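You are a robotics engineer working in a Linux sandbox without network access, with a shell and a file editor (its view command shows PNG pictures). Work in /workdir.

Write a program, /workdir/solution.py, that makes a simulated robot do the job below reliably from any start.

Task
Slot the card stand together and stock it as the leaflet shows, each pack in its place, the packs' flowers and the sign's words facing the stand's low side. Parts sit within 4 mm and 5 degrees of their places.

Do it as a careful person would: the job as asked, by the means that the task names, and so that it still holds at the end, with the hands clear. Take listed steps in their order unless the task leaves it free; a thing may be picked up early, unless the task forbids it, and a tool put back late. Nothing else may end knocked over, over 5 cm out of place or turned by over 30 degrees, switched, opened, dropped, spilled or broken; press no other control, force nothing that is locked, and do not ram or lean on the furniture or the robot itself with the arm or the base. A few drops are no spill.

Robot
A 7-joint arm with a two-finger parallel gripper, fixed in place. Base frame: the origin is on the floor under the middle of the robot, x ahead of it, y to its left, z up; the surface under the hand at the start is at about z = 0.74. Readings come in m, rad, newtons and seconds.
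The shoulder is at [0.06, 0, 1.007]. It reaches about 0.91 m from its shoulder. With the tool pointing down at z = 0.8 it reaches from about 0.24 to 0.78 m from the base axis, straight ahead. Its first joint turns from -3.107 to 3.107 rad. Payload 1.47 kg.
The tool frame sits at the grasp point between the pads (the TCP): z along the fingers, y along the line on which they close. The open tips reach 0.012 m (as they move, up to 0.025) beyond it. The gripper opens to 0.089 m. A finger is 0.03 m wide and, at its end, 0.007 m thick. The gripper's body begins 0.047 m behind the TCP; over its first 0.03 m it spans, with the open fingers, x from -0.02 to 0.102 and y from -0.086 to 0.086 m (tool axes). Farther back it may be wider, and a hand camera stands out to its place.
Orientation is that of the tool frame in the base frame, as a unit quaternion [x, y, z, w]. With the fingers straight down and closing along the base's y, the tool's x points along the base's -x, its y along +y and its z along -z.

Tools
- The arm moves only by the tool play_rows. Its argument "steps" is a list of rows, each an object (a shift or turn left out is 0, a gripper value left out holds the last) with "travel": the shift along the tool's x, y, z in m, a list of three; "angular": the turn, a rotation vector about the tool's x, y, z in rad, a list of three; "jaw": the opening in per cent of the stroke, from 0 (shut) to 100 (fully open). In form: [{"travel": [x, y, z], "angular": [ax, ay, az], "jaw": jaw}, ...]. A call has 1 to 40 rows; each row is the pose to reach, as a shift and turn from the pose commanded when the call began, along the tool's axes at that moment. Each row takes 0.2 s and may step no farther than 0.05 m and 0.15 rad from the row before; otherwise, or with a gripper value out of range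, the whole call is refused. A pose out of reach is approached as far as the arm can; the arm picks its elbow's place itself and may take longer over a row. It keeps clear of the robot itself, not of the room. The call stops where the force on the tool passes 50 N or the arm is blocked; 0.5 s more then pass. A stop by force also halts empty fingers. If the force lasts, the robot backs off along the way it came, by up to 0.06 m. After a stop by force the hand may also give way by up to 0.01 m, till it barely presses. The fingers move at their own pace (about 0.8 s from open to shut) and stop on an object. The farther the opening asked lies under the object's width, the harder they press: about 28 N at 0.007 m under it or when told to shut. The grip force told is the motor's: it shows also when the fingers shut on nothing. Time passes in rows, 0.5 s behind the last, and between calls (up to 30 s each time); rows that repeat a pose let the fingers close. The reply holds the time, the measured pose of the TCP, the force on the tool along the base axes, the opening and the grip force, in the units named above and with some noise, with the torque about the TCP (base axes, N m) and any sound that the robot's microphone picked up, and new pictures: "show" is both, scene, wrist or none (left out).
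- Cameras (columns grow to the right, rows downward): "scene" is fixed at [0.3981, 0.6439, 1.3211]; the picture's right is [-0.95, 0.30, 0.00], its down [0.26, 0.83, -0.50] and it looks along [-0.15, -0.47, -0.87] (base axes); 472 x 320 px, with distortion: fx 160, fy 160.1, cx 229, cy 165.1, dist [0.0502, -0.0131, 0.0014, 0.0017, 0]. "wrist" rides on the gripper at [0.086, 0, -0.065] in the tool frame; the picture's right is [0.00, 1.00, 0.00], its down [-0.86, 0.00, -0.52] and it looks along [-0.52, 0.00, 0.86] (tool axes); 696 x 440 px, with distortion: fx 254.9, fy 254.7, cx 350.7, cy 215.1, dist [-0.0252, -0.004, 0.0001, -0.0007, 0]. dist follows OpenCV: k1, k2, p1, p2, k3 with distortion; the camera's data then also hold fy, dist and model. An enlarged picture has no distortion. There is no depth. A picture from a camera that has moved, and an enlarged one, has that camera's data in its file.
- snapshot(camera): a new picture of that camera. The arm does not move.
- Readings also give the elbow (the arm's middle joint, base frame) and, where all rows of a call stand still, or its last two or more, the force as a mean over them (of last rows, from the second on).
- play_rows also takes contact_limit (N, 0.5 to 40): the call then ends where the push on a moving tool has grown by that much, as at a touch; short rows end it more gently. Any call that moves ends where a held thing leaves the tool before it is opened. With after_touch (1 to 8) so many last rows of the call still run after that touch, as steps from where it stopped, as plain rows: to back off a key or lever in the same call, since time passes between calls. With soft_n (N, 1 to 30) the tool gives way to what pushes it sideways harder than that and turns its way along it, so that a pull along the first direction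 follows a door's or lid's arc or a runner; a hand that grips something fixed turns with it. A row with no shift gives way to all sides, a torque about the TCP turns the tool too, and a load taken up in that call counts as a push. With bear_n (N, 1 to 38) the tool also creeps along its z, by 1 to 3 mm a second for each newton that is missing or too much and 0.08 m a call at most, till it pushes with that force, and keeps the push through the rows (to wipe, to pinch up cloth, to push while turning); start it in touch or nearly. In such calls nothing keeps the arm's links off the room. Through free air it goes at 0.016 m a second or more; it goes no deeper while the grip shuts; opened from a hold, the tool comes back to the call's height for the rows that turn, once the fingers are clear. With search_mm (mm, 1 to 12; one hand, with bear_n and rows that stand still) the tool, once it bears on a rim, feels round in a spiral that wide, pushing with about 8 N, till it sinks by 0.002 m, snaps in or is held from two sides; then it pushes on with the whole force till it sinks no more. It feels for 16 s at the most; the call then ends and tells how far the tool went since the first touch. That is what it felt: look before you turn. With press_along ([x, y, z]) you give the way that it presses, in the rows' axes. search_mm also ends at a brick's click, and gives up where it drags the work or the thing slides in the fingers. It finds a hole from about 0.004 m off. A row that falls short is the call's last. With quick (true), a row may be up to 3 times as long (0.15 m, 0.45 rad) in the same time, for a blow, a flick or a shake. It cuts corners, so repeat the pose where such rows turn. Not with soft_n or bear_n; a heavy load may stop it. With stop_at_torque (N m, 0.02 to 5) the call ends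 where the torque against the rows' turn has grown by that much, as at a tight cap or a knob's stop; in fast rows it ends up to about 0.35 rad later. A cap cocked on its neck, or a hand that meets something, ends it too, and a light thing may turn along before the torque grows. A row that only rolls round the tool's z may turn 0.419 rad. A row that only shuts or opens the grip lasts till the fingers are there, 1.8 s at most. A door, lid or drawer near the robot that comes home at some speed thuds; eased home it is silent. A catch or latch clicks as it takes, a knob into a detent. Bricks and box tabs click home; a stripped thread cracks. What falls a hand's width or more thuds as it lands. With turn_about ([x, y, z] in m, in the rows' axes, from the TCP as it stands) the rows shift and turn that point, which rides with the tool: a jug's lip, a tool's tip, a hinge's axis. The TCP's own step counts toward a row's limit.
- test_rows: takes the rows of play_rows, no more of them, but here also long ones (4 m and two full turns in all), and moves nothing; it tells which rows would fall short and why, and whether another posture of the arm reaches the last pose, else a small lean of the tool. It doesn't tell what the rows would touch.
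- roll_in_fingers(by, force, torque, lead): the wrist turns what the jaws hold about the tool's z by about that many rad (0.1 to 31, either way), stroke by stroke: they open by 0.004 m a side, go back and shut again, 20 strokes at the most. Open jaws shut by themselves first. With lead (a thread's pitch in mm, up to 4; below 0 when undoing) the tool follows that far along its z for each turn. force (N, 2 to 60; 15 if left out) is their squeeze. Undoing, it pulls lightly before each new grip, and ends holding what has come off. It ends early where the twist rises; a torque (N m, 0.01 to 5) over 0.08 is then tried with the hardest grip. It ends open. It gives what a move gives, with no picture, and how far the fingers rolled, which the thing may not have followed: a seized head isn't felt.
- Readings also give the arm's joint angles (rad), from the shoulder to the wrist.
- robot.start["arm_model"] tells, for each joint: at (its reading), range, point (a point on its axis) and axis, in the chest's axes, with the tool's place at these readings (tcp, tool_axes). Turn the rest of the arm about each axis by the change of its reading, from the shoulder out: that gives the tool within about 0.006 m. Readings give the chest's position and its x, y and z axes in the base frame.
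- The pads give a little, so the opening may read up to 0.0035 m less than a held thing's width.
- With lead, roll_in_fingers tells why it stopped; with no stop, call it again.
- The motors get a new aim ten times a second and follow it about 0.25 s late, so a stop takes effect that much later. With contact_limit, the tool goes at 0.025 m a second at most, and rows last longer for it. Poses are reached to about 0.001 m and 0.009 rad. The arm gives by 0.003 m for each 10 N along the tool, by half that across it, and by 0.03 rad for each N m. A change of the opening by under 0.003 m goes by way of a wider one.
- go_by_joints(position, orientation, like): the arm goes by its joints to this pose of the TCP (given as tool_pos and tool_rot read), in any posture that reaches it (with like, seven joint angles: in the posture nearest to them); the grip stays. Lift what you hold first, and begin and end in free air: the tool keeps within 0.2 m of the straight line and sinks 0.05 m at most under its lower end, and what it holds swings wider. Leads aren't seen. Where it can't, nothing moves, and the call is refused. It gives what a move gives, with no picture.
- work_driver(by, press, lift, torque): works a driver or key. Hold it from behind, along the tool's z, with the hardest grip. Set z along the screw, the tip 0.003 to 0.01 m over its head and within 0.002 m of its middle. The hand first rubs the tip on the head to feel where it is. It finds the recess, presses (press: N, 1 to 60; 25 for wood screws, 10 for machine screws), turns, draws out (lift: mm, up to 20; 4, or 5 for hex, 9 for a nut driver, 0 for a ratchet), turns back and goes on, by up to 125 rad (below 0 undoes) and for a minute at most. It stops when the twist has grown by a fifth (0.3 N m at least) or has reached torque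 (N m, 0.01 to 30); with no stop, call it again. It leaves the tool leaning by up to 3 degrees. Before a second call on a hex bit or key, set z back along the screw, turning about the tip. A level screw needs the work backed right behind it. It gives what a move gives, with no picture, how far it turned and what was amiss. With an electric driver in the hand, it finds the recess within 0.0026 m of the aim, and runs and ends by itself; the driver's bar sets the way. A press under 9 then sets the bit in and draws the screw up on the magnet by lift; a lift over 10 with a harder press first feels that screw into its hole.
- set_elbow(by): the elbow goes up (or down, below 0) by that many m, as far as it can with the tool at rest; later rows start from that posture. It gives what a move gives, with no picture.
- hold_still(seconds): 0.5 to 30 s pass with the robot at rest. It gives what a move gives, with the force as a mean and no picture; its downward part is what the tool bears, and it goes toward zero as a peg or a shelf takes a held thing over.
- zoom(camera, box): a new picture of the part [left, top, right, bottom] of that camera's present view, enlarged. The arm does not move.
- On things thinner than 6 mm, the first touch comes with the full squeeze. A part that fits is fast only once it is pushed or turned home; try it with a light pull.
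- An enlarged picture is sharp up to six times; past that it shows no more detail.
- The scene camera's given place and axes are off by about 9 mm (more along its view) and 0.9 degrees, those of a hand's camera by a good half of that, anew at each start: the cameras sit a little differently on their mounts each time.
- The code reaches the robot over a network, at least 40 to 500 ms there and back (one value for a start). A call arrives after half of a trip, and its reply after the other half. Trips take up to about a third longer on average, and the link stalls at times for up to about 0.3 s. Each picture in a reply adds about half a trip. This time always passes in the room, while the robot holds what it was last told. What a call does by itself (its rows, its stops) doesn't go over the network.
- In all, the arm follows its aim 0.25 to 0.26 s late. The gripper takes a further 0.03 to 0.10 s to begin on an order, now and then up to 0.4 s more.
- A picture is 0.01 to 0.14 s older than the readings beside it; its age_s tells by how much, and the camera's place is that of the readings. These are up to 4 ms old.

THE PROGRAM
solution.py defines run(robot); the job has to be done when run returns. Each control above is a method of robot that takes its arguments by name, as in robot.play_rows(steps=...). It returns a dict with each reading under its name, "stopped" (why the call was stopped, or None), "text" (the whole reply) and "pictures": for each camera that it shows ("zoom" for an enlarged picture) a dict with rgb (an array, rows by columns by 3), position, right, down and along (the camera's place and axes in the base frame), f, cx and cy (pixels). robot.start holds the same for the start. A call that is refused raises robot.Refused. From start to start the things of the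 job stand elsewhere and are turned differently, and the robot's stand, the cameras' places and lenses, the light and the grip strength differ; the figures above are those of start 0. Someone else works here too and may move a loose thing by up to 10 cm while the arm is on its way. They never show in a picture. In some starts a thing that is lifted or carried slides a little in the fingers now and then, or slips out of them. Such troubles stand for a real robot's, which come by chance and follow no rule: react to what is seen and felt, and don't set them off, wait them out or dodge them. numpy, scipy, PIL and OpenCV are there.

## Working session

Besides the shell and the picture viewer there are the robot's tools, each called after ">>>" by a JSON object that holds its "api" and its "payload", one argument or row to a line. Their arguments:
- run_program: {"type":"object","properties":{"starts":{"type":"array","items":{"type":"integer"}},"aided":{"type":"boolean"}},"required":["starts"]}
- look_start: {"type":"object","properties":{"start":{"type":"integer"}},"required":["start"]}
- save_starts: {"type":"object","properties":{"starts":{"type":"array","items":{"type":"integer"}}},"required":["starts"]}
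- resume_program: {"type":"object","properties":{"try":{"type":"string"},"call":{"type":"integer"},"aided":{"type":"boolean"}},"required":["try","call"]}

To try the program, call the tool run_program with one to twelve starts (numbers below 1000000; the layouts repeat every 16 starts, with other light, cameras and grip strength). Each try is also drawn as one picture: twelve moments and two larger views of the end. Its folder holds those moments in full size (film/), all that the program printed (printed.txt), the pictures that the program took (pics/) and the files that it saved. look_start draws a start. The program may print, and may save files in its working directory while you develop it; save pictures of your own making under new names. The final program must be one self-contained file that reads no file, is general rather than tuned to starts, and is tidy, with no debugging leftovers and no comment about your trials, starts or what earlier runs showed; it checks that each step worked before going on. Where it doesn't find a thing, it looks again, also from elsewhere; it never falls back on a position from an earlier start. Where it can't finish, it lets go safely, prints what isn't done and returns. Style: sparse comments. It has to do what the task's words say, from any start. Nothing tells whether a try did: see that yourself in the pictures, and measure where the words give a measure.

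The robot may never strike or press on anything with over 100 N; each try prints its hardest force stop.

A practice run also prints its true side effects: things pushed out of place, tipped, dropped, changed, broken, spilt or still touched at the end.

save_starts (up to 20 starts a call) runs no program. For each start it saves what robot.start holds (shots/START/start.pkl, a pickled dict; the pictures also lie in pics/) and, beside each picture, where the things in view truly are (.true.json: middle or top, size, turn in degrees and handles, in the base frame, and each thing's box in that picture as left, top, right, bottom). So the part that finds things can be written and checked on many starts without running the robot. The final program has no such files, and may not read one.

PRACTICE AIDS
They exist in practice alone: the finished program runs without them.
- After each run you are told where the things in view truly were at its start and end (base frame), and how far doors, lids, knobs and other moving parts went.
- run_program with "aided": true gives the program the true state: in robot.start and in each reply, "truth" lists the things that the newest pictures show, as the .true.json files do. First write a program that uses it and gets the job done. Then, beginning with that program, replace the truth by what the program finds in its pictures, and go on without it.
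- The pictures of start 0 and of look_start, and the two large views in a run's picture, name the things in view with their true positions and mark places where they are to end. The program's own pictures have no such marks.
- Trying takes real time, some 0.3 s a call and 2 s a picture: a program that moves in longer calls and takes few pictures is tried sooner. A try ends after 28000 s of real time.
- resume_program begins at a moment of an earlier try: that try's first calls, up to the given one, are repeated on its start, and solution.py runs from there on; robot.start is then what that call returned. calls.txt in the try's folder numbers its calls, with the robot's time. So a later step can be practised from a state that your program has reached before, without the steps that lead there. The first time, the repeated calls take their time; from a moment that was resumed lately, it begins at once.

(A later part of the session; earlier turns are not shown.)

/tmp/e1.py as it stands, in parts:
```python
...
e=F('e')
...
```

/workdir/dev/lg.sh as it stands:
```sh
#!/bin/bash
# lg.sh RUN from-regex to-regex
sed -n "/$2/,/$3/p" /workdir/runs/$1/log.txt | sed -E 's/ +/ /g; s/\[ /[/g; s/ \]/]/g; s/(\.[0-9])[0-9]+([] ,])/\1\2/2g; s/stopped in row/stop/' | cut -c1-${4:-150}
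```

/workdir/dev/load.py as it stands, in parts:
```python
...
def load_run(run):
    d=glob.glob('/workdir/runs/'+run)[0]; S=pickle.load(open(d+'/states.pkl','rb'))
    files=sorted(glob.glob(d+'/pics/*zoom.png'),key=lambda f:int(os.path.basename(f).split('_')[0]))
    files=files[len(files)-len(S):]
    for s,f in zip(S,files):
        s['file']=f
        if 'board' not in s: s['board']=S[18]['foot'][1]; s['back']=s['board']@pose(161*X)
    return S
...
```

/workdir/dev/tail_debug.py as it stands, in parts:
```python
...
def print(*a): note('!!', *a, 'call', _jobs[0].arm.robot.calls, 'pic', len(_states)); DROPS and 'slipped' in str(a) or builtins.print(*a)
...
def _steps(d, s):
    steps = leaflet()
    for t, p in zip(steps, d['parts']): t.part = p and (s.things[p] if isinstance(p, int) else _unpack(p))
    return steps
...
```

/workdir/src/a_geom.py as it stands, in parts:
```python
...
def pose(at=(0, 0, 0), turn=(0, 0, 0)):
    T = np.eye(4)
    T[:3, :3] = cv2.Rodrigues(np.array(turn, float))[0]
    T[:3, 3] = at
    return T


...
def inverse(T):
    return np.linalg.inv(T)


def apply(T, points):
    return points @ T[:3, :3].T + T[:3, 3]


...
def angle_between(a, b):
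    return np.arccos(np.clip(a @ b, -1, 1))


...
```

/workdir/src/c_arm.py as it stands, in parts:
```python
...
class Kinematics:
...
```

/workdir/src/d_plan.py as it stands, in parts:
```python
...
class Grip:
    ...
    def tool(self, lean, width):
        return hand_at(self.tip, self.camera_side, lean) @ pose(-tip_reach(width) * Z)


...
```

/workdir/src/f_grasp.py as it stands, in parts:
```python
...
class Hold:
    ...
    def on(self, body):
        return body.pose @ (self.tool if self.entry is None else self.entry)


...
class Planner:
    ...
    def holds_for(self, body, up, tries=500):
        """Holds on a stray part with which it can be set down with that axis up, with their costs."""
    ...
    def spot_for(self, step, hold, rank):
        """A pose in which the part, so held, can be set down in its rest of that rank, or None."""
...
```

>>> {"api": "run_program", "payload": {
  "starts": [81,83,84,86,87,90,91,92],
  "aided": true
}}

```text
start 81: the program ran to its end; ended at 1082 s after 519 calls; force stops 0; side effects: none; picture: runs/023_start81/film.png
truly, at the start (base frame, m): stepped side middle [0.571, 0.313, 0.819], turned 45.0 degrees; stepped side middle [0.603, 0.281, 0.819], turned -135.0 degrees; low panel middle [0.226, 0.58, 0.782], turned -45.0 degrees; tall panel middle [0.252, 0.606, 0.797], turned -45.0 degrees; tall panel middle [0.279, 0.632, 0.797], turned -45.0 degrees; tall panel middle [0.305, 0.658, 0.797], turned -45.0 degrees; stand shelf middle [0.189, 0.542, 0.761], turned -44.0 degrees; divider middle [0.429, 0.174, 0.782], turned 45.0 degrees; stand shelf middle [0.156, 0.51, 0.761], turned -47.0 degrees; divider middle [0.46, 0.142, 0.782], turned 45.0 degrees; stand shelf middle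 [0.124, 0.477, 0.761], turned -44.0 degrees; divider middle [0.492, 0.11, 0.782], turned 45.0 degrees; pink card pack middle [0.721, 0.159, 0.804], turned -45.0 degrees; green card pack middle [0.692, 0.265, 0.804], turned -45.0 degrees; yellow card pack middle [0.682, 0.12, 0.804], turned -45.0 degrees; blue card pack middle [0.759, 0.198, 0.804], turned -45.0 degrees
truly, at the end (base frame, m): stepped side middle [0.356, 0.432, 0.821], turned 45.0 degrees; stepped side middle [0.475, 0.314, 0.82], turned 45.0 degrees; low panel middle [0.455, 0.473, 0.779], turned -45.0 degrees; tall panel middle [0.468, 0.503, 0.794], turned -45.0 degrees; tall panel middle [0.151, 0.622, 0.794], turned 45.0 degrees; tall panel middle [0.305, 0.658, 0.797], turned -45.0 degrees; stand shelf middle [0.253, 0.463, 0.772], turned -61.0 degrees; divider middle [0.429, 0.174, 0.782], turned 45.0 degrees; stand shelf middle [0.415, 0.373, 0.83], turned -45.0 degrees; divider middle [0.46, 0.142, 0.782], turned 45.0 degrees; stand shelf middle [0.396, 0.355, 0.8], turned -45.0 degrees; divider middle [0.492, 0.11, 0.782], turned 45.0 degrees; pink card pack middle [0.721, 0.159, 0.804], turned -45.0 degrees; green card pack middle [0.692, 0.265, 0.804], turned -45.0 degrees; yellow card pack middle [0.682, 0.12, 0.804], turned -45.0 degrees; blue card pack middle [0.759, 0.198, 0.804], turned -45.0 degrees
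finding the kit: the foot was not seen well enough
front shelf: it has slid in the fingers
back shelf: the hand cannot get hold of it
back shelf: the hand cannot get hold of it
back shelf: the hand cannot get hold of it
back shelf: the hand cannot get hold of it
back shelf: the hand cannot get hold of it
Stopped: the back shelf could not be put in its place.
Not done: back shelf, front tall panel, middle tall panel, back tall panel, low panel, front divider, middle divider, back divider, pink pack, green pack, yellow pack, blue pack, purple pack, orange pack, sign.
real 1914 cpu 249

start 83: the program ran to its end; ended at 4719 s after 2130 calls; force stops 0; side effects: none; picture: runs/023_start83/film.png
truly, at the start (base frame, m): stepped side middle [0.535, 0.349, 0.819], turned 45.0 degrees; stepped side middle [0.568, 0.316, 0.819], turned -135.0 degrees; low panel middle [0.191, 0.615, 0.782], turned -45.0 degrees; tall panel middle [0.217, 0.641, 0.797], turned -45.0 degrees; tall panel middle [0.243, 0.668, 0.797], turned -45.0 degrees; tall panel middle [0.269, 0.694, 0.797], turned -45.0 degrees; stand shelf middle [0.153, 0.578, 0.761], turned -44.0 degrees; divider middle [0.393, 0.209, 0.782], turned 45.0 degrees; stand shelf middle [0.121, 0.545, 0.761], turned -47.0 degrees; divider middle [0.425, 0.177, 0.782], turned 45.0 degrees; stand shelf middle [0.088, 0.513, 0.761], turned -44.0 degrees; divider middle [0.457, 0.146, 0.782], turned 45.0 degrees; pink card pack middle [0.685, 0.194, 0.804], turned -45.0 degrees; green card pack middle [0.657, 0.301, 0.804], turned -45.0 degrees; yellow card pack middle [0.646, 0.156, 0.804], turned -45.0 degrees; blue card pack middle [0.724, 0.233, 0.804], turned -45.0 degrees
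truly, at the end (base frame, m): stepped side middle [0.321, 0.467, 0.82], turned 45.0 degrees; stepped side middle [0.439, 0.349, 0.82], turned 45.0 degrees; low panel middle [0.352, 0.38, 0.801], turned -45.0 degrees; tall panel middle [0.371, 0.399, 0.816], turned -45.0 degrees; tall panel middle [0.389, 0.417, 0.846], turned -45.0 degrees; tall panel middle [0.407, 0.436, 0.876], turned -45.0 degrees; stand shelf middle [0.399, 0.426, 0.859], turned -45.0 degrees; stand shelf middle [0.38, 0.408, 0.829], turned -45.0 degrees; divider middle [0.381, 0.408, 0.854], turned 45.0 degrees; stand shelf middle [0.362, 0.39, 0.799], turned -45.0 degrees; pink card pack middle [0.334, 0.418, 0.856], turned -45.0 degrees; green card pack middle [0.393, 0.361, 0.856], turned -45.0 degrees; yellow card pack middle [0.352, 0.436, 0.886], turned -45.0 degrees; blue card pack middle [0.41, 0.379, 0.886], turned -45.0 degrees; purple card pack middle [0.371, 0.456, 0.916], turned -45.0 degrees; orange card pack middle [0.428, 0.397, 0.916], turned -45.0 degrees
left side: the fingers did not close on it as planned
back tall panel: it has slid in the fingers
yellow pack: it has slid in the fingers
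yellow pack: it has slid in the fingers
blue pack: it has slid in the fingers
purple pack: the fingers did not close on it as planned
orange pack: it is not where it was
SKIPPED sign
The stand is built and stocked.
real 7327 cpu 867

start 84: the program ran to its end; ended at 2743 s after 1301 calls; force stops 0; side effects: none; picture: runs/023_start84/film.png
truly, at the start (base frame, m): stepped side middle [0.606, 0.207, 0.819], turned 45.0 degrees; stepped side middle [0.639, 0.175, 0.819], turned -135.0 degrees; low panel middle [0.262, 0.474, 0.782], turned -45.0 degrees; tall panel middle [0.288, 0.5, 0.797], turned -45.0 degrees; tall panel middle [0.314, 0.526, 0.797], turned -45.0 degrees; tall panel middle [0.34, 0.552, 0.797], turned -45.0 degrees; stand shelf middle [0.224, 0.436, 0.761], turned -44.0 degrees; divider middle [0.464, 0.068, 0.782], turned 45.0 degrees; stand shelf middle [0.192, 0.404, 0.761], turned -47.0 degrees; divider middle [0.496, 0.036, 0.782], turned 45.0 degrees; stand shelf middle [0.159, 0.371, 0.761], turned -44.0 degrees; divider middle [0.528, 0.004, 0.782], turned 45.0 degrees; pink card pack middle [0.756, 0.053, 0.804], turned -45.0 degrees; green card pack middle [0.728, 0.159, 0.804], turned -45.0 degrees; yellow card pack middle [0.717, 0.014, 0.804], turned -45.0 degrees; blue card pack middle [0.795, 0.092, 0.804], turned -45.0 degrees
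truly, at the end (base frame, m): stepped side middle [0.392, 0.325, 0.82], turned 45.0 degrees; stepped side middle [0.511, 0.207, 0.82], turned 45.0 degrees; low panel middle [0.424, 0.238, 0.801], turned -45.0 degrees; tall panel middle [0.442, 0.257, 0.816], turned -45.0 degrees; tall panel middle [0.46, 0.275, 0.846], turned -45.0 degrees; tall panel middle [0.479, 0.294, 0.876], turned -45.0 degrees; divider middle [0.47, 0.284, 0.884], turned 45.0 degrees; pink card pack middle [0.405, 0.277, 0.856], turned -45.0 degrees; green card pack middle [0.464, 0.219, 0.856], turned -45.0 degrees; yellow card pack middle [0.422, 0.295, 0.886], turned -45.0 degrees; blue card pack middle [0.48, 0.237, 0.886], turned -45.0 degrees; purple card pack middle [0.441, 0.315, 0.916], turned -44.0 degrees; orange card pack middle [0.498, 0.256, 0.916], turned -45.0 degrees; stand sign middle [0.638, 0.027, 0.751], turned -45.0 degrees; stand foot middle [0.445, 0.259, 0.758], turned -45.0 degrees; card stand work board middle [0.447, 0.263, 0.755], turned -45.0 degrees
left side: it has slid in the fingers
front tall panel: it has slid in the fingers
back divider: the hand cannot get hold of it
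back divider: the hand cannot get hold of it
sign: the hand cannot get hold of it
sign: the hand cannot get hold of it
sign: the hand cannot get hold of it
sign: the hand cannot get hold of it
sign: the hand cannot get hold of it
sign: the hand cannot get hold of it
SKIPPED sign
The stand is built and stocked.
real 4687 cpu 611

start 86: the program ran to its end; ended at 3909 s after 1610 calls; force stops 0; side effects: none; picture: runs/023_start86/film.png
truly, at the start (base frame, m): stepped side middle [0.571, 0.384, 0.819], turned 45.0 degrees; stepped side middle [0.603, 0.351, 0.819], turned -135.0 degrees; low panel middle [0.226, 0.651, 0.782], turned -45.0 degrees; tall panel middle [0.252, 0.677, 0.797], turned -45.0 degrees; tall panel middle [0.279, 0.703, 0.797], turned -45.0 degrees; tall panel middle [0.305, 0.729, 0.797], turned -45.0 degrees; stand shelf middle [0.189, 0.613, 0.761], turned -44.0 degrees; divider middle [0.429, 0.245, 0.782], turned 45.0 degrees; stand shelf middle [0.156, 0.581, 0.761], turned -47.0 degrees; divider middle [0.46, 0.213, 0.782], turned 45.0 degrees; stand shelf middle [0.124, 0.548, 0.761], turned -44.0 degrees; divider middle [0.492, 0.181, 0.782], turned 45.0 degrees; pink card pack middle [0.721, 0.23, 0.804], turned -45.0 degrees; green card pack middle [0.692, 0.336, 0.804], turned -45.0 degrees; yellow card pack middle [0.682, 0.191, 0.804], turned -45.0 degrees; blue card pack middle [0.759, 0.269, 0.804], turned -45.0 degrees
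truly, at the end (base frame, m): stepped side middle [0.356, 0.504, 0.82], turned 45.0 degrees; stepped side middle [0.475, 0.385, 0.82], turned 45.0 degrees; low panel middle [0.496, 0.54, 0.763], turned -45.0 degrees; tall panel middle [0.407, 0.436, 0.816], turned -45.0 degrees; tall panel middle [0.425, 0.454, 0.846], turned -45.0 degrees; tall panel middle [0.443, 0.473, 0.876], turned -45.0 degrees; stand shelf middle [0.434, 0.464, 0.859], turned -45.0 degrees; stand shelf middle [0.415, 0.445, 0.829], turned -45.0 degrees; divider middle [0.415, 0.445, 0.854], turned 45.0 degrees; stand shelf middle [0.397, 0.427, 0.799], turned -45.0 degrees; pink card pack middle [0.368, 0.455, 0.856], turned -45.0 degrees; green card pack middle [0.426, 0.397, 0.856], turned -45.0 degrees; yellow card pack middle [0.387, 0.474, 0.886], turned -45.0 degrees; blue card pack middle [0.446, 0.414, 0.886], turned -45.0 degrees; purple card pack middle [0.406, 0.493, 0.916], turned -45.0 degrees; orange card pack middle [0.464, 0.433, 0.916], turned -46.0 degrees
left side: it has slid in the fingers
low panel: it was not found
low panel: the hand cannot get hold of it
low panel: the hand cannot get hold of it
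low panel: the hand cannot get hold of it
low panel: the hand cannot get hold of it
SKIPPED low panel
sign: the hand cannot get hold of it
sign: the hand cannot get hold of it
sign: the hand cannot get hold of it
sign: the hand cannot get hold of it
sign: the hand cannot get hold of it
sign: the hand cannot get hold of it
SKIPPED sign
The stand is built and stocked.
real 6242 cpu 1183

start 87: the program ran to its end; ended at 4031 s after 1645 calls; force stops 0; side effects: none; picture: runs/023_start87/film.png
truly, at the start (base frame, m): stepped side middle [0.571, 0.243, 0.819], turned 45.0 degrees; stepped side middle [0.603, 0.21, 0.819], turned -135.0 degrees; low panel middle [0.226, 0.509, 0.782], turned -45.0 degrees; tall panel middle [0.252, 0.535, 0.797], turned -45.0 degrees; tall panel middle [0.279, 0.561, 0.797], turned -45.0 degrees; tall panel middle [0.305, 0.588, 0.797], turned -45.0 degrees; stand shelf middle [0.189, 0.472, 0.761], turned -44.0 degrees; divider middle [0.429, 0.103, 0.782], turned 45.0 degrees; stand shelf middle [0.156, 0.439, 0.761], turned -47.0 degrees; divider middle [0.46, 0.071, 0.782], turned 45.0 degrees; stand shelf middle [0.124, 0.407, 0.761], turned -44.0 degrees; divider middle [0.492, 0.04, 0.782], turned 45.0 degrees; pink card pack middle [0.721, 0.088, 0.804], turned -45.0 degrees; green card pack middle [0.692, 0.194, 0.804], turned -45.0 degrees; yellow card pack middle [0.682, 0.049, 0.804], turned -45.0 degrees; blue card pack middle [0.759, 0.127, 0.804], turned -45.0 degrees
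truly, at the end (base frame, m): stepped side middle [0.355, 0.362, 0.82], turned 45.0 degrees; stepped side middle [0.476, 0.244, 0.82], turned 45.0 degrees; low panel middle [0.388, 0.275, 0.801], turned -44.0 degrees; tall panel middle [0.406, 0.294, 0.816], turned -44.0 degrees; tall panel middle [0.425, 0.312, 0.846], turned -44.0 degrees; tall panel middle [0.443, 0.331, 0.876], turned -44.0 degrees; stand shelf middle [0.433, 0.322, 0.859], turned -44.0 degrees; stand shelf middle [0.415, 0.303, 0.829], turned -44.0 degrees; divider middle [0.415, 0.303, 0.854], turned -134.0 degrees; stand shelf middle [0.397, 0.285, 0.799], turned -44.0 degrees; pink card pack middle [0.368, 0.313, 0.856], turned -44.0 degrees; green card pack middle [0.426, 0.257, 0.856], turned -44.0 degrees; yellow card pack middle [0.386, 0.334, 0.886], turned -44.0 degrees; blue card pack middle [0.248, 0.372, 0.758], turned 135.0 degrees; purple card pack middle [0.405, 0.352, 0.916], turned -44.0 degrees; orange card pack middle [0.463, 0.293, 0.916], turned -45.0 degrees
SKIPPED blue pack
orange pack: the arm did not get there
The stand is built and stocked.
real 6162 cpu 719

start 90: the program ran to its end; ended at 5513 s after 2242 calls; force stops 0; side effects: none; picture: runs/023_start90/film.png
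truly, at the start (base frame, m): stepped side middle [0.525, -0.232, 0.819], turned 0.0 degrees; stepped side middle [0.525, -0.278, 0.819], turned -180.0 degrees; low panel middle [0.47, 0.2, 0.782], turned -90.0 degrees; tall panel middle [0.507, 0.2, 0.797], turned -90.0 degrees; tall panel middle [0.544, 0.2, 0.797], turned -90.0 degrees; tall panel middle [0.581, 0.2, 0.797], turned -90.0 degrees; stand shelf middle [0.417, 0.2, 0.761], turned -89.0 degrees; divider middle [0.326, -0.23, 0.782], turned 0.0 degrees; stand shelf middle [0.371, 0.2, 0.761], turned -92.0 degrees; divider middle [0.326, -0.275, 0.782], turned 0.0 degrees; stand shelf middle [0.325, 0.2, 0.761], turned -89.0 degrees; divider middle [0.326, -0.32, 0.782], turned 0.0 degrees; pink card pack middle [0.522, -0.447, 0.804], turned -90.0 degrees; green card pack middle [0.577, -0.352, 0.804], turned -90.0 degrees; yellow card pack middle [0.467, -0.447, 0.804], turned -90.0 degrees; blue card pack middle [0.577, -0.447, 0.804], turned -90.0 degrees
truly, at the end (base frame, m): stepped side middle [0.468, 0.007, 0.82], turned -2.0 degrees; stepped side middle [0.46, -0.161, 0.82], turned -3.0 degrees; low panel middle [0.425, -0.076, 0.801], turned -92.0 degrees; tall panel middle [0.451, -0.077, 0.816], turned 88.0 degrees; tall panel middle [0.477, -0.078, 0.846], turned -92.0 degrees; tall panel middle [0.503, -0.079, 0.876], turned -92.0 degrees; stand shelf middle [0.49, -0.078, 0.859], turned -92.0 degrees; stand shelf middle [0.464, -0.077, 0.829], turned -92.0 degrees; divider middle [0.389, 0.074, 0.758], turned -42.0 degrees; stand shelf middle [0.438, -0.076, 0.799], turned -92.0 degrees; divider middle [0.326, -0.32, 0.782], turned 0.0 degrees; pink card pack middle [0.44,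 -0.036, 0.856], turned -92.0 degrees; green card pack middle [0.436, -0.119, 0.856], turned -92.0 degrees; yellow card pack middle [0.466, -0.038, 0.886], turned -93.0 degrees; blue card pack middle [0.464, -0.119, 0.886], turned -93.0 degrees; purple card pack middle [0.491, -0.038, 0.916], turned -92.0 degrees
left side: the fingers did not close on it as planned
left side: the fingers did not close on it as planned
left side: the fingers did not close on it as planned
front tall panel: the stand was not found
front tall panel: the stand was not found
SKIPPED middle divider
SKIPPED back divider
purple pack: it has slid in the fingers
sign: the hand cannot get hold of it
sign: the hand cannot get hold of it
sign: the hand cannot get hold of it
sign: it has slid in the fingers
The stand is built and stocked.
real 8047 cpu 1188

start 91: the program ran to its end; ended at 1904 s after 957 calls; force stops 0; side effects: none; picture: runs/023_start91/film.png
truly, at the start (base frame, m): stepped side middle [0.525, -0.182, 0.819], turned 0.0 degrees; stepped side middle [0.525, -0.228, 0.819], turned -180.0 degrees; low panel middle [0.47, 0.25, 0.782], turned -90.0 degrees; tall panel middle [0.507, 0.25, 0.797], turned -90.0 degrees; tall panel middle [0.544, 0.25, 0.797], turned -90.0 degrees; tall panel middle [0.581, 0.25, 0.797], turned -90.0 degrees; stand shelf middle [0.417, 0.25, 0.761], turned -89.0 degrees; divider middle [0.326, -0.18, 0.782], turned 0.0 degrees; stand shelf middle [0.371, 0.25, 0.761], turned -92.0 degrees; divider middle [0.326, -0.225, 0.782], turned 0.0 degrees; stand shelf middle [0.325, 0.25, 0.761], turned -89.0 degrees; divider middle [0.326, -0.27, 0.782], turned 0.0 degrees; pink card pack middle [0.522, -0.397, 0.804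], turned -90.0 degrees; green card pack middle [0.577, -0.302, 0.804], turned -90.0 degrees; yellow card pack middle [0.467, -0.397, 0.804], turned -90.0 degrees; blue card pack middle [0.577, -0.397, 0.804], turned -90.0 degrees
truly, at the end (base frame, m): stepped side middle [0.459, 0.055, 0.82], turned 0.0 degrees; stepped side middle [0.458, -0.113, 0.82], turned 0.0 degrees; low panel middle [0.419, -0.029, 0.801], turned -90.0 degrees; tall panel middle [0.445, -0.029, 0.816], turned -90.0 degrees; tall panel middle [0.471, -0.029, 0.846], turned -90.0 degrees; tall panel middle [0.497, -0.029, 0.876], turned -90.0 degrees; stand shelf middle [0.484, -0.029, 0.859], turned -90.0 degrees; stand shelf middle [0.458, -0.029, 0.829], turned -90.0 degrees; stand shelf middle [0.432, -0.028, 0.799], turned -90.0 degrees; divider middle [0.484, -0.029, 0.884], turned 0.0 degrees; pink card pack middle [0.432, -0.07, 0.856], turned -90.0 degrees; green card pack middle [0.433, 0.014, 0.856], turned -90.0 degrees; yellow card pack middle [0.458, 0.012, 0.886], turned -90.0 degrees; blue card pack middle [0.459, -0.069, 0.886], turned -90.0 degrees; purple card pack middle [0.486, 0.012, 0.916], turned -90.0 degrees; orange card pack middle [0.484, -0.07, 0.916], turned -90.0 degrees
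pink pack: the arm did not get there
pink pack: the arm did not get there
pink pack: the arm did not get there
pink pack: the arm did not get there
green pack: it is not where it was
The stand is built and stocked.
real 3270 cpu 374

start 92: the program ran to its end; ended at 8249 s after 3115 calls; force stops 0; side effects: none; picture: runs/023_start92/film.png
truly, at the start (base frame, m): stepped side middle [0.641, 0.172, 0.819], turned 45.0 degrees; stepped side middle [0.674, 0.139, 0.819], turned -135.0 degrees; low panel middle [0.297, 0.438, 0.782], turned -45.0 degrees; tall panel middle [0.323, 0.465, 0.797], turned -45.0 degrees; tall panel middle [0.349, 0.491, 0.797], turned -45.0 degrees; tall panel middle [0.375, 0.517, 0.797], turned -45.0 degrees; stand shelf middle [0.26, 0.401, 0.761], turned -44.0 degrees; divider middle [0.499, 0.033, 0.782], turned 45.0 degrees; stand shelf middle [0.227, 0.368, 0.761], turned -47.0 degrees; divider middle [0.531, 0.001, 0.782], turned 45.0 degrees; stand shelf middle [0.194, 0.336, 0.761], turned -44.0 degrees; divider middle [0.563, -0.031, 0.782], turned 45.0 degrees; pink card pack middle [0.791, 0.018, 0.804], turned -45.0 degrees; green card pack middle [0.763, 0.124, 0.804], turned -45.0 degrees; yellow card pack middle [0.752, -0.021, 0.804], turned -45.0 degrees; blue card pack middle [0.83, 0.057, 0.804], turned -45.0 degrees
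truly, at the end (base frame, m): stepped side middle [0.334, 0.353, 0.794], turned 85.0 degrees; stepped side middle [0.219, 0.406, 0.793], turned 71.0 degrees; low panel middle [0.648, 0.454, 0.779], turned -47.0 degrees; tall panel middle [0.258, 0.391, 0.78], turned 149.0 degrees; tall panel middle [0.418, 0.385, 0.763], turned 29.0 degrees; tall panel middle [0.427, 0.417, 0.77], turned 54.0 degrees; stand shelf middle [0.304, 0.462, 0.789], turned 144.0 degrees; stand shelf middle [0.282, 0.426, 0.783], turned 150.0 degrees; divider middle [0.537, 0.346, 0.752], turned 169.0 degrees; stand shelf middle [0.565, 0.363, 0.787], turned -22.0 degrees; divider middle [0.535, 0.134, 0.77], turned 40.0 degrees; pink card pack middle [0.684, 0.377, 0.792], turned -47.0 degrees; green card pack middle [0.619, 0.446, 0.776], turned -48.0 degrees; yellow card pack middle [0.616, 0.409, 0.772], turned -33.0 degrees; blue card pack middle [0.684, 0.36, 0.779], turned -44.0 degrees; purple card pack middle [0.628, 0.35, 0.774], turned -12.0 degrees
low panel: it has slid in the fingers
back divider: the hand cannot get hold of it
back divider: the hand cannot get hold of it
back divider: the hand cannot get hold of it
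back divider: the hand cannot get hold of it
back divider: the hand cannot get hold of it
back divider: the hand cannot get hold of it
SKIPPED back divider
green pack: it is not where it was
orange pack: it was not found
orange pack: the hand cannot get hold of it
orange pack: the hand cannot get hold of it
orange pack: it was not found
SKIPPED orange pack
front tall panel: the fingers did not close on it as planned
front tall panel: the fingers did not close on it as planned
front tall panel: the fingers did not close on it as planned
front tall panel: the fingers did not close on it as planned
front tall panel: the fingers did not close on it as planned
front tall panel: the fingers did not close on it as planned
front tall panel: the fingers did not close on it as planned
front tall panel: the fingers did not close on it as planned
front tall panel: the fingers did not close on it as planned
front tall panel: the fingers did not close on it as planned
front tall panel: the fingers did not close on it as planned
front tall panel: the fingers did not close on it as planned
SKIPPED front tall panel
left side: the fingers did not close on it as planned
left side: the fingers did not close on it as planned
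left side: the fingers did not close on it as planned
left side: the fingers did not close on it as planned
left side: the fingers did not close on it as planned
left side: the hand cannot get hold of it
left side: the fingers did not close on it as planned
left side: the fingers did not close on it as planned
left side: the fingers did not close on it as planned
left side: the fingers did not close on it as planned
left side: the fingers did not close on it as planned
Stopped: the left side could not be put in its place.
Not done: left side, right side, back shelf, middle tall panel, back tall panel, low panel, front divider, middle divider, pink pack, green pack, yellow pack, blue pack, purple pack, sign.
real 12990 cpu 3047
```

```bash
cd /workdir; df -h /workdir | tail -1; cat dev/sum.py | head -40; python3 dev/sum.py '023*' | cut -c1-420; grep -l Traceback runs/023*/log.txt
```

```text
/dev/vda        252G  6.4G   75G   8% /
import sys,re,glob
for f in sorted(glob.glob('/workdir/runs/%s/log.txt'%sys.argv[1])):
    print(f.split('/')[-2]); cur=None; out=[]
    def flush():
        if cur and any(o[0] in 'I!T' for o in out):
            r=[]
            for o in out:
                if not r or r[-1].split('@')[0]!=o.split('@')[0]: r.append(o)
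                else: r[-1]+='+'
            print(' ',cur+':',' '.join(r))
    for l in open(f):
        if re.match(r'[a-z ]+ [\d.]+ call \d+$',l): flush(); cur=re.sub(r' [\d.]+ call ',' c',l.strip()); out=[]
        elif l.startswith('INJECT'): out.append('I%s/%s'%tuple(l.split()[1:]))
        elif l.startswith('!!') and ':' in l:
            m=l.split(':')[1]; k=[v for q,v in (('slipped','DROP'),('slid','slid'),('cannot get','NOHOLD'),('not where','gone'),('not close','MISGRIP'),('not get there','NOGO'),('not found','NOTFOUND'),('not go in','NOTIN'),('no room','NOROOM'),('in the way','INWAY'),('come free','STUCK')) if q in m]
            if k: out.append('!%s@%s'%(k[0],l.split()[-1]))
        elif l.startswith('  stray') and not (out and out[-1].startswith('stray')): out.append('stray'+l.split()[1]+'('+','.join('%d'%float(x) for x in re.findall(r'\[(.*?)\]',l)[0].split())+')('+','.join('%.1f'%float(x) for x in re.findall(r'\[(.*?)\]',l)[1].split())+')')
        elif l.startswith('  hold'): out.append(('F' if 'True' in l else 'turn'+l.split()[2]+'/')+l.split()[-1])
        elif l.startswith('  scoop'): out.append('scoop')
        elif 'TRUE SLIP' in l: out.append('T@')
        elif l.startswith('Traceback'): out.append('!CRASH')
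    flush()
023_start81
  right side c87: F0 I23/27 !DROP@32 stray0.89(37,-188,21)(-0.0,1.0,0.0) scoop turn6/50 turn6/45 F0
  front shelf c204: F15 T@+ !slid@62 T@ F15
  middle shelf c269: F15 I11/15 !DROP@80 stray0.86(-8,18,56)(0.5,-0.3,0.8) F40
  back shelf c347: F15 I6/15 !DROP@104 stray0.94(-50,177,21)(1.0,0.1,0.0) !NOHOLD@129++++ !CRASH
023_start83
  left side c47: F0 I6/11 !DROP@19 stray0.89(45,108,19)(0.0,-1.0,0.0) scoop turn6/50 !DROP@29 stray0.89(44,106,19)(0.0,-1.0,0.0) scoop turn6/50 !MISGRIP@38 stray0.89(52,107,19)(0.0,-1.0,0.0) turn42.25/30 turn6/30 F0
  back tall panel c387: F25 T@ !slid@119 F25
  low panel c439: F0 I7/16 !DROP@134 stray0.92(1,145,84)(-0.1,0.6,0.8) F40
  front divider c510: F8 I5/13 !DROP@156 stray0.92(-63,-100,42)(-0.6,-0.0,0.8) turn6/26 F8
  back divider c625: F8 I4/15 !DROP@188 stray0.91(-62,-134,1)(0.0,1.0,0.0) turn19.25/0+ turn19.25/0+ turn19.25/0+ turn19.25/0 turn19.25/30 F8
  yellow pack c909: F0 I2/20 !DROP@254 stray0.97(21,-367,54)(-0.2,-0.0,1.0) F15 T@+ !slid@270 T@ !DROP@272 stray0.94(5,155,50)(0.0,-0.0,1.0) F0 T@ !slid@283 T@ F0
  blue pack c1061: F15 T@ !slid@302 T@ F0
  purple pack c1115: F0 I9/17 !DROP@318 stray0.93(43,-192,27)(1.0,-0.0,-0.0) turn74.25/0 turn74.25/30 !MISGRIP@331 turn74.25/0+ turn74.25/0+ turn74.25/0+ turn74.25/0+ !DROP@364 stray0.95(-67,166,6)(1.0,0.0,0.0) turn74.25/0 turn74.25/45 F0 !DROP@379 stray0.91(-52,155,50)(0.0,0.0,-1.0) F0
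  orange pack c1503: F1 !gone@401 stray0.96(75,-272,53)(-0.3,-0.0,-1.0) F21
  sign c1566: F40 I11/17 !DROP@423 stray0.91(-100,-58,10)(0.9,0.0,-0.4) scoop turn4/57 stray0.95(11,156,61)(0.0,0.8,-0.6) turn4/9 turn4/2 turn4/1 turn4/0+ turn4/0+ turn4/0+ turn4/0+ turn4/0+ turn4/0+ turn4/0+ turn4/0+ turn4/1 turn4/0+
023_start84
  left side c51: F0 I3/11 !DROP@19 stray0.91(135,-8,23)(0.0,-1.0,0.0) scoop turn6/50 F0 T@ !slid@32 F0
  front shelf c175: F15 I8/15 !DROP@52 stray0.95(-106,126,11)(-0.1,-0.1,1.0) F12
  back shelf c274: F15 I7/15 !DROP@84 stray0.93(16,138,65)(0.0,-0.7,0.8) F26
  front tall panel c352: F25 T@+ !slid@114 F25
  back tall panel c438: F25 !DROP@136 stray0.95(99,122,53)(0.0,-0.1,1.0) F31
  front divider c525: F8 I2/13 !DROP@165 stray0.94(-101,-122,27)(-0.0,0.0,1.0) F8
  green pack c653: F0 I10/15 !DROP@209 stray0.94(118,-271,53)(-0.0,-0.0,-1.0) F0
  yellow pack c716: F0 I9/21 !DROP@229 stray0.94(20,-154,27)(-1.0,-0.0,-0.0) turn74.25/15 turn74.25/45 turn18/45+ F0
  blue pack c861: F30 I11/16 !DROP@264 stray0.94(131,-63,24)(-0.9,0.0,-0.3) turn74.25/18 turn74.25/45 F0
  purple pack c976: F0 I10/17 !DROP@293 stray0.89(39,-62,225)(0.0,0.0,1.0) F0
  back divider c1055: !NOHOLD@317+
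  orange pack c1101: F0 I11/15 !DROP@331 stray0.55(34,-40,174)(-0.2,0.2,-1.0) F15
  sign c1176: F40 I3/18 !DROP@353 stray0.95(-37,-301,1)(1.0,-0.0,0.0) !NOHOLD@363+++++
023_start86
  left side c49: F0 I5/11 !DROP@19 stray0.95(17,57,84)(0.0,0.0,1.0) F0 T@ !slid@31 F0
  right side c136: F0 I17/27 !DROP@44 stray0.96(25,-108,85)(0.0,-0.0,1.0) F1
  middle shelf c225: F15 I9/16 !DROP@74 stray0.96(-13,134,52)(0.1,-0.5,-0.9) F17
  back tall panel c361: F40 I1/15 !DROP@120 stray0.9(76,278,20)(1.0,0.0,-0.0) scoop turn4/50 F25
  low panel c479: F0 I4/14 !DROP@148 stray0.53(145,-109,84)(-0.4,-0.8,0.3) !NOTFOUND@252 stray0.93(124,10,12)(0.9,0.0,0.4) !NOHOLD@261+++
  front divider c878: F8 I8/13 !DROP@279 stray0.94(-94,-8,20)(0.8,-0.0,-0.5) turn6/2 turn6/30 F8
  middle divider c984: F8 I3/14 !DROP@306 stray0.96(-85,-147,27)(0.0,-0.0,1.0) F8
  back divider c1053: F8 I4/15 !DROP@327 stray0.94(-61,-168,27)(0.0,-0.0,1.0) F8
  pink pack c1119: F15 I6/20 !DROP@348 stray0.93(70,-275,159)(-0.0,-0.0,-1.0) F30
  purple pack c1249: F0 I5/17 !DROP@390 stray0.71(193,-177,24)(-1.0,0.1,-0.0) turn74.25/1 turn74.25/45 F0 !DROP@430 stray0.93(-50,152,50)(-0.0,-0.0,1.0) F0
  sign c1488: F40 I13/17 !DROP@456 stray0.9(-93,15,10)(-0.9,-0.0,-0.4) !NOHOLD@468+++++
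023_start87
  left side c55: F0 I7/11 !DROP@21 stray0.9(28,128,14)(0.0,-1.0,-0.2) turn42.25/48 turn6/45 F0
  right side c175: F0 I8/27 !DROP@50 stray0.58(177,27,35)(-0.8,0.6,-0.1) F0
  front divider c449: F8 I6/13 !DROP@146 stray0.86(-67,-75,45)(0.0,-0.0,1.0) F8
  middle divider c518: F8 I10/14 !DROP@168 stray0.89(-138,0,1)(0.0,-1.0,0.0) turn19.25/0 turn19.25/45 stray0.9(-88,130,1)(-0.0,1.0,-0.0) turn19.25/60 F8
  blue pack c771: F15 I11/17 !DROP@241 stray0.93(122,-66,22)(-1.0,0.0,-0.3) turn74.25/17 turn74.25/0+ turn74.25/0+ turn74.25/0+ turn74.25/0+ turn74.25/0+ turn74.25/0+ turn74.25/0+ turn74.25/0+ turn74.25/0+ turn74.25/0+ turn74.25/0+
  orange pack c1367: F1 I7/15 !DROP@361 stray0.94(121,-165,28)(1.0,-0.0,0.0) turn74.25/13 !NOGO@392 F0
  sign c1567: F40 I12/18 !DROP@408 stray0.9(-46,-44,57)(0.0,-0.3,1.0) F23
023_start90
  left side c49: F0 I7/11 !DROP@19 stray0.92(253,12,35)(-0.8,-0.5,-0.0) scoop turn6/25 !MISGRIP@28 scoop turn6/24 !MISGRIP@32 scoop turn6/24 !MISGRIP@36 turn10.25/53 F0
  front tall panel c283: F25 I11/15 !DROP@89 !NOTFOUND@93+ stray0.89(-123,16,14)(0.9,-0.0,-0.3) scoop turn4/57 stray0.96(35,257,101)(0.0,-1.0,-0.1) turn4/48 F25
  middle tall panel c459: F25 I3/15 !DROP@136 stray0.96(71,256,47)(-0.0,-0.0,1.0) F25
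  back tall panel c523: F25 I3/15 !DROP@157 stray0.9(62,275,20)(1.0,0.0,0.0) scoop turn4/50 turn4/45 F25
  front divider c656: F8 I6/13 !DROP@192 stray0.9(-61,-71,45)(-0.0,-0.0,1.0) F8
  middle divider c730: F8 I9/14 !DROP@213 stray0.91(-116,-30,7)(-1.0,0.0,-0.0) turn6/0+ turn6/0+ turn6/0 !DROP@236 stray0.9(-78,149,8)(1.0,0.0,0.0) turn6/0+ turn6/0+ turn6/0+ turn6/0+ turn6/0+ turn6/0+ turn6/0+ turn6/0+ turn6/0
  blue pack c1803: F0 I2/17 !DROP@396 stray0.96(123,-244,48)(-0.0,1.0,-0.2) turn18/32 F0
  purple pack c1891: F0 I1/17 !DROP@420 stray0.96(-24,-276,33)(0.9,-0.0,-0.3) turn74.25/40 F0 !slid@434 F0
  sign c2030: F40 I4/19 !DROP@457 stray0.94(-29,-260,0)(1.0,0.0,0.0) !NOHOLD@470++ turn46.25/15 turn46.25/45 turn4/30 F40 T@ !slid@500 F40
023_start91
  back tall panel c200: F25 I6/15 !DROP@76 stray0.89(76,105,39)(0.5,-0.0,0.9) turn4/34 F25
  back divider c352: F8 I4/15 !DROP@124 stray0.9(-52,-167,27)(-0.0,-0.0,1.0) F8
  pink pack c421: F0 I8/23 !DROP@144 stray0.94(107,-273,54)(-0.3,-0.0,-1.0) turn74.25/30 !NOGO@154+++ F0
  green pack c533: F0 !gone@171 stray0.94(198,-284,14)(0.9,-0.0,-0.3) turn74.25/26 F40
  yellow pack c623: F0 I6/21 !DROP@197 stray0.95(32,-295,66)(-0.0,-0.0,-1.0) turn18/1 F0
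  purple pack c741: F0 I5/17 !DROP@232 stray0.93(-33,-167,18)(1.0,0.1,-0.2) turn74.25/57 F0
  orange pack c844: F0 I3/15 !DROP@258 stray0.95(64,-201,70)(-0.0,0.0,-1.0) F0
023_start92
  left side c49: F0 I1/11 !DROP@19 stray0.95(68,-151,69)(0.0,0.0,1.0) F0
  front shelf c162: F15 I1/15 !DROP@56 stray0.95(-133,282,10)(-0.0,0.0,-1.0) F15
  low panel c337: F0 I5/16 !DROP@118 stray0.96(-19,234,16)(1.0,0.0,-0.2) turn61.25/61 turn4/45 F0 T@ !slid@135 F0
  front divider c464: F8 I8/12 !DROP@148 stray0.93(-27,-17,100)(-0.2,0.0,1.0) F5 T@+
  middle divider c538: F8 I3/14 !DROP@171 stray0.92(-106,-141,16)(-0.9,0.0,0.4) turn6/35 F8
  back divider c628: F8 I4/15 !DROP@195 stray0.96(-59,-165,27)(0.0,-0.0,1.0) F8 !DROP@205 stray0.54(50,-41,24)(1.0,-0.2,0.0) !NOHOLD@253+++++
  pink pack c890: F15 I7/22 !DROP@279 stray0.95(109,-272,53)(-0.3,-0.0,-1.0) turn74.25/46 F0
  green pack c974: F15 !gone@302 stray0.93(203,-280,30)(0.8,-0.0,0.7) turn74.25/41 turn74.25/45 T@ F0
  yellow pack c1078: F15 I6/21 !DROP@331 stray0.91(10,-423,19)(-0.9,-0.1,0.4) turn74.25/24 turn18/30+ F0
  blue pack c1202: F30 I0/17 !DROP@363 stray0.95(119,-366,52)(0.0,0.0,1.0) F30
  orange pack c1293: F0 I11/15 !DROP@390 stray0.72(229,-242,26)(0.3,0.9,-0.0) !NOTFOUND@495 stray0.63(64,21,47)(-0.7,-0.7,0.0) !NOHOLD@591 stray0.67(60,-25,76)(-0.9,0.5,-0.0) !NOHOLD@605 stray0.64(50,-39,93)(-1.0,-0.0,-0.0) !NOTFOUND@712
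  front tall panel c2303: stray0.71(54,0,82)(0.9,-0.0,0.4) scoop turn4/52 !MISGRIP@729 scoop turn4/53 !MISGRIP@734 scoop turn4/52 !MISGRIP@739 scoop turn4/51 !MISGRIP@744 scoop turn4/55 !MISGRIP@750 scoop turn4/54 !MISGRIP@755 scoop turn4/62 stray0.92(130,136,37)(-1.0,0.0,-0.3) scoop turn4/35 !MISGRIP@773 stray0.96(127,149,30)(-1.0,0.0,-0.2) scoop turn4/40 !MISGRIP@783 scoop turn4/40 !MISGRIP@788 stray0.92(96,168,22)
  left side c2702: stray0.82(-21,193,43)(1.0,0.1,-0.2) !MISGRIP@831++++ !NOHOLD@891 !MISGRIP@899++++ !CRASH
runs/023_start81/log.txt
runs/023_start92/log.txt
```

```bash
cd /workdir && F='hues\|  *foot\| board\|elbow\|orient\|gap '; dev/lg.sh 023_start87 '^blue pack' 'SKIPPED' 110 | grep -v "$F" | awk '/seen/{l=$0; next} {if(l)print l; l=""; print}' | sed -n 8,28p; dev/lg.sh 023_start90 '^middle div' 'SKIPPED' 110 | grep -v "$F" | awk '/seen/{l=$0; next} {if(l)print l; l=""; print}' | sed -n 8,20p;  dev/lg.sh 023_start83 '^sign' 'SKIPPED' 110 | grep -v "$F" | awk '/seen/{l=$0; next} {if(l)print l; l=""; print}' | sed -n 8,42p; python3 - <<'EOF'
exec(open('/workdir/dev/load.py').read())
for run,a,b in (('023_start87',250,262),('023_start90',222,232),('023_start83',445,470),('023_start83',196,206),('023_start81',112,118)):
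    S=load_run(run); print(run,[(i,S[i]['who'][-3][:4]) for i in range(a,b)])
EOF
```

```text
 stray 0.55 [121.2 -65.3 27.4] [0.9 0.0 0.1]
 stray 0.55 [122.1 -66.8 24.2] [-0.9 -0.0 0.2]
 seen 0.88 [173.1 -24.4 -46.3] [144.0 -0.6 -106.6]
 hold False 74.25 86.2 [14.2 0.1 22.8] [-127.2 -0. 127.2] lean 17
 spot [-119.42 167.6 7.5] [127.1 -0.2 127.1]
 in hand 0.93 [-1.6 0.4 2.8] [0.1 0.8 -0.2]
 set [-0.8 0.46 0.1] [0.2 0.0 0.0] [0.0, -0.8, -0.1]
 seen 0.87 [-121.8 209.1 -76.7] [127.2 0.4 127.1]
 hold False 74.25 86.2 [9.5 0.1 59.5] [-127.2 -0. 127.2] lean 0
 spot [-119.42 167.6 7.5] [127.1 -0.2 127.1]
 in hand 0.9 [-2.29 0.0 0.8] [0. 1.0 0.1]
 set [-0.92 -0.2 0.4] [-0.2 0.0 -0.1] [0.6, 0.1, 0.1]
 seen 0.88 [-119.5 209.7 -77.2] [126.9 -0.1 127.0]
 hold False 74.25 86.2 [9.6 0.1 58.5] [-127.2 0. 127.2] lean 0
 spot [-119.42 167.6 7.5] [127.1 -0.2 127.1]
 in hand 0.9 [-2.07 0.1 0.6] [-0.1 1.0 -0.0]
 set [-1.05 -1.6 0.1] [-0.0 0.1 0.1] [-0.2, -0.6, 0.5]
 seen 0.94 [-120.2 210.8 -76.7] [-127.1 0.3 -127.1]
 hold False 74.25 86.2 [9.4 0.1 58.8] [-127.2 0. 127.2] lean 0
 spot [-119.42 167.6 7.5] [127.1 -0.2 127.1]
 in hand 0.86 [-2.2 0.0 0.6] [0.0 1.0 -0.0]
 seen 0.96 [-145.7 -30.4 -66.5] [0.3 90.2 -0.5]
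 hold False 6 18 [-20.67 0. 31.] [0. 90. -0.] lean 0
 spot [-107.07 147.9 8.] [-1.6 89.9 1.6]
 set [0.02 0.4 -0.1] [-0.1 -0.2 -0.0] [0.9, 0.5, 0.4]
 seen 0.95 [-107.4 148.7 -66.9] [-1.6 90.0 1.8]
 hold False 6 18 [-17.67 -0. 31.] [127.2 0. 127.2] lean 0
 spot [-107.07 147.9 8.] [-1.6 89.9 1.6]
 set [-0.11 0.4 0.1] [0.1 -0. -0.0] [-1.5, 0.1, 0.3]
 seen 0.95 [-106.0 148.2 -66.8] [-1.5 89.7 1.6]
 hold False 6 18 [-17.67 -0. 32.] [127.2 -0. 127.2] lean 0
 spot [-107.07 147.9 8.] [-1.6 89.9 1.6]
 set [0.09 0.3 0.0] [0.1 -0. 0.1] [0.3, 0.2, 0.1]
 seen 0.96 [-106.8 148.5 -67.3] [-1.6 89.6 1.4]
 scoop [0. -8.89 2.3] [-30. -0. 0.]
 hold False 4 19 [-0. -74. -4.69] [-58.1 58.1 75.7] lean 57
 spot [12.63 253.2 65.5] [-0.0 -127.2 127.2]
 stuck 3.4
 down 3.0 -3 [-0.5, 0.1, -0.7] stop
 set [-0.68 -3.0 -0.8] [-0.0 0.0 -0.1] [-0.5, 0.1, -0.7]
 seen 0.22 [76.4 229.0 74.5] [0.8 126.5 -127.2]
 stray 0.95 [11.8 156.7 61.7] [0. 0.7 -0.6]
 seen 0.96 [81.4 174.6 73.7] [129.2 -1.6 -0.6]
 hold False 4 16 [0. -21.49 -5.1] [-46.7 46.7 80.9] lean 9
 spot [13.31 253.3 65.9] [-0.1 -127.2 127.2]
 down 0.6 -3 [0.6, 0.5, 0.8] stop
 set [-0.68 -0.6 -0.5] [0.3 0.1 -0.1] [0.6, 0.5, 0.8]
 seen 0.96 [80.8 253.5 64.1] [2.7 127.0 -126.8]
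 hold False 4 16 [0. -21.07 5.3] [-69.2 69.2 69.2] lean 2
 spot [13.31 253.3 65.9] [-0.1 -127.2 127.2]
 down 0.6 -3 [-0.5, -0.8, 3.0] None
 set [-0.01 -0.5 0.5] [0. 0. 0.0] [-0.5, -0.8, 3.0]
 seen 0.95 [80.8 252.5 64.1] [1.3 127.0 -126.6]
 hold False 4 16 [0. -21.08 5.3] [-69.2 69.2 69.2] lean 1
 spot [13.31 253.3 65.9] [-0.1 -127.2 127.2]
 down 0.4 -3 [0.0, -0.4, 0.8] stop
 set [-0.93 -0.4 -1.0] [0.2 0.0 -0.2] [0.0, -0.4, 0.8]
 seen 0.94 [82.7 253.7 64.] [-0.1 -127.4 127.0]
 hold False 4 16 [-0. -21.08 5.3] [-69.2 69.2 69.2] lean 0
 spot [13.31 253.3 65.9] [-0.1 -127.2 127.2]
 down 0.5 -3 [-1.0, -2.3, 3.7] None
 set [-1.35 -0.4 -0.6] [0.2 0.4 0.0] [-1.0, -2.3, 3.7]
 seen 0.95 [82.8 253.3 64.0] [-0.5 -127.3 126.9]
 hold False 4 16 [0. -21.09 5.3] [-69.2 69.2 69.2] lean 0
 spot [13.31 253.3 65.9] [-0.1 -127.2 127.2]
 down 0.5 -3 [0.1, 0.0, 0.5] stop
 set [0.02 -0.4 -0.3] [0.1 -0.2 0.1] [0.1, 0.0, 0.5]
 seen 0.95 [82.1 253.1 64.2] [0.1 127.4 -127.1]
 hold False 4 16 [0. -21.08 5.3] [-69.2 69.2 69.2] lean 0
023_start87 [(250, 'insp'), (251, 'insp'), (252, 'adva'), (253, 'insp'), (254, 'insp'), (255, 'insp'), (256, 'adva'), (257, 'insp'), (258, 'insp'), (259, 'insp'), (260, 'adva'), (261, 'insp')]
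023_start90 [(222, 'insp'), (223, 'insp'), (224, 'insp'), (225, 'insp'), (226, 'insp'), (227, 'insp'), (228, 'insp'), (229, 'insp'), (230, 'insp'), (231, 'insp')]
023_start83 [(445, 'insp'), (446, 'insp'), (447, 'insp'), (448, 'insp'), (449, 'insp'), (450, 'insp'), (451, 'insp'), (452, 'insp'), (453, 'insp'), (454, 'insp'), (455, 'insp'), (456, 'insp'), (457, 'insp'), (458, 'insp'), (459, 'insp'), (460, 'insp'), (461, 'insp'), (462, 'insp'), (463, 'insp'), (464, 'insp'), (465, 'insp'), (466, 'insp'), (467, 'insp'), (468, 'insp'), (469, 'insp')]
023_start83 [(196, 'insp'), (197, 'adva'), (198, 'insp'), (199, 'insp'), (200, 'insp'), (201, 'adva'), (202, 'insp'), (203, 'insp'), (204, 'insp'), (205, 'adva')]
023_start81 [(112, 'insp'), (113, 'insp'), (114, 'insp'), (115, 'insp'), (116, 'insp'), (117, 'insp')]
```

```bash
cd /workdir && cat > /tmp/c.py <<'EOF'
exec(open('/workdir/dev/load.py').read())
_C={}
def case(a):
    run,pic,name=a.split(':'); pic=int(pic)
    if run not in _C: _C[run]=load_run(run)
    s=_C[run][pic]; sc=scene_of(s); steps=_steps(s,sc); st=[t for t in steps if t.name==name][0]
    k=Kinematics.__new__(Kinematics); k.__dict__=s['kin']; P=Planner(sc,k)
    print(a,st.part in sc.loose,apply(inverse(sc.foot.pose),st.part.middle),st.part.pose[2,:3],'z->',(inverse(sc.foot.pose)@st.part.pose)[:3,2])
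    return sc,steps,st,P
EOF
cat > /tmp/h4.py <<'EOF'
exec(open('/tmp/c.py').read())
for a in sys.argv[1:]:
    sc,steps,st,P=case(a); b=st.part
    t=time.time(); H=sorted(islice(P.holds_for(b,Z),30),key=lambda e:e[0]); print(len(H),round(time.time()-t,1))
    for c,h in H[:12]:
        t=time.time(); T=P.spot_for(st,h,0)
        print('  ',round(c,2),h.width,h.tool[:3,3].round(),'lean',round(np.degrees(angle_between(h.on(b)[:3,2],-Z))),'cam',h.on(b)[2,0].round(2),h.tool[2,0].round(2),T is not None,round(time.time()-t,1))
EOF
python3 /tmp/h4.py '023_start87:255:blue pack' '023_start90:230:middle divider' '023_start83:461:sign' '023_start81:112:back shelf'
```

```text
023_start87:255:blue pack True [-69.3  167.89   6.12] [1.   0.01 0.  ] z-> [1. 0. 0.]
11 0.8
   -1.65 74.25 [14.  0. 31.] lean 30 cam -0.5 0.87 True 0.1
   -1.65 74.25 [14.  0. 31.] lean 30 cam 0.5 -0.87 False 0.4
   -1.57 74.25 [14.  0. 22.] lean 45 cam 0.71 -0.71 False 0.4
   -1.44 74.25 [14.  0. 18.] lean 30 cam -0.5 0.87 False 0.5
   -1.44 74.25 [14.  0. 18.] lean 30 cam 0.5 -0.87 False 0.4
   -1.27 74.25 [15.  0.  9.] lean 45 cam 0.71 -0.71 False 0.4
   -1.22 74.25 [14.  0. 13.] lean 60 cam 0.87 -0.5 False 0.4
   -1.07 74.25 [15.  0.  4.] lean 30 cam -0.5 0.87 False 0.4
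   -1.07 74.25 [15.  0.  4.] lean 30 cam 0.5 -0.87 False 0.4
   -0.67 74.25 [25.  0. 22.] lean 45 cam -0.71 0.71 True 0.1
   -0.45 74.25 [25.  0.  9.] lean 45 cam -0.71 0.71 False 0.4
023_start90:230:middle divider True [-78.09 148.99   8.  ] [-1.  0.  0.] z-> [1.   0.04 0.  ]
16 2.1
   -1.74 6 [-20.   0.  18.] lean 30 cam -0.5 0.87 False 0.5
   -1.6 6 [-23.  -0.  18.] lean 30 cam -0.5 0.87 False 0.5
   -1.34 6 [-23.  -0.  13.] lean 45 cam -0.71 0.71 False 0.5
   -1.3 6 [-23.   0.  12.] lean 45 cam -0.71 0.71 False 0.4
   -1.3 6 [-23.  -0.  12.] lean 45 cam -0.71 0.71 False 0.4
   -1.29 6 [-20.  -0.   7.] lean 30 cam -0.5 0.87 False 0.4
   -1.25 6 [-20.  -0.   7.] lean 30 cam -0.5 0.87 False 0.4
   -1.24 6 [-20.  -0.   7.] lean 30 cam -0.5 0.87 False 0.4
   -1.0 6 [-22.  -0.  59.] lean 47 cam 0.71 -0.71 True 0.1
   -0.98 6 [-23.  -0.  53.] lean 33 cam 0.5 -0.87 True 0.2
   -0.98 6 [-23.  -0.  53.] lean 33 cam -0.5 0.87 True 0.1
   -0.52 6 [-24.  -0.   7.] lean 33 cam 0.5 -0.87 False 0.4
023_start83:461:sign True [ 13.64 229.82  66.75] [ 0. -1. -0.] z-> [-0. -1. -0.]
22 1.8
   -1.69 4 [  0. -20.  41.] lean 30 cam 0.5 -0.87 False 0.5
   -1.61 4 [ -0. -27.  41.] lean 30 cam 0.5 -0.87 False 0.5
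   -1.61 4 [  0. -34.   7.] lean 30 cam -0.5 0.87 False 0.5
   -1.61 4 [ -0. -34.   7.] lean 30 cam 0.5 -0.87 False 0.5
   -1.44 4 [ -0. -41.  41.] lean 30 cam 0.5 -0.87 False 0.5
   -1.43 4 [  0. -42.   7.] lean 30 cam -0.5 0.87 False 0.5
   -1.43 4 [ -0. -42.   7.] lean 30 cam 0.5 -0.87 False 0.5
   -1.35 4 [  0. -61.  13.] lean 45 cam 0.71 -0.71 False 0.5
   -1.23 4 [ -0. -55.  41.] lean 30 cam 0.5 -0.87 False 0.5
   -1.21 4 [  0. -56.   7.] lean 30 cam -0.5 0.87 False 0.5
   -1.21 4 [  0. -56.   7.] lean 30 cam 0.5 -0.87 False 0.5
   -1.12 4 [  0. -69.  13.] lean 45 cam 0.71 -0.71 False 0.5
023_start81:112:back shelf True [-50.86 177.33  20.93] [1.   0.07 0.02] z-> [ 0.96 -0.27  0.02]
0 0.1
```

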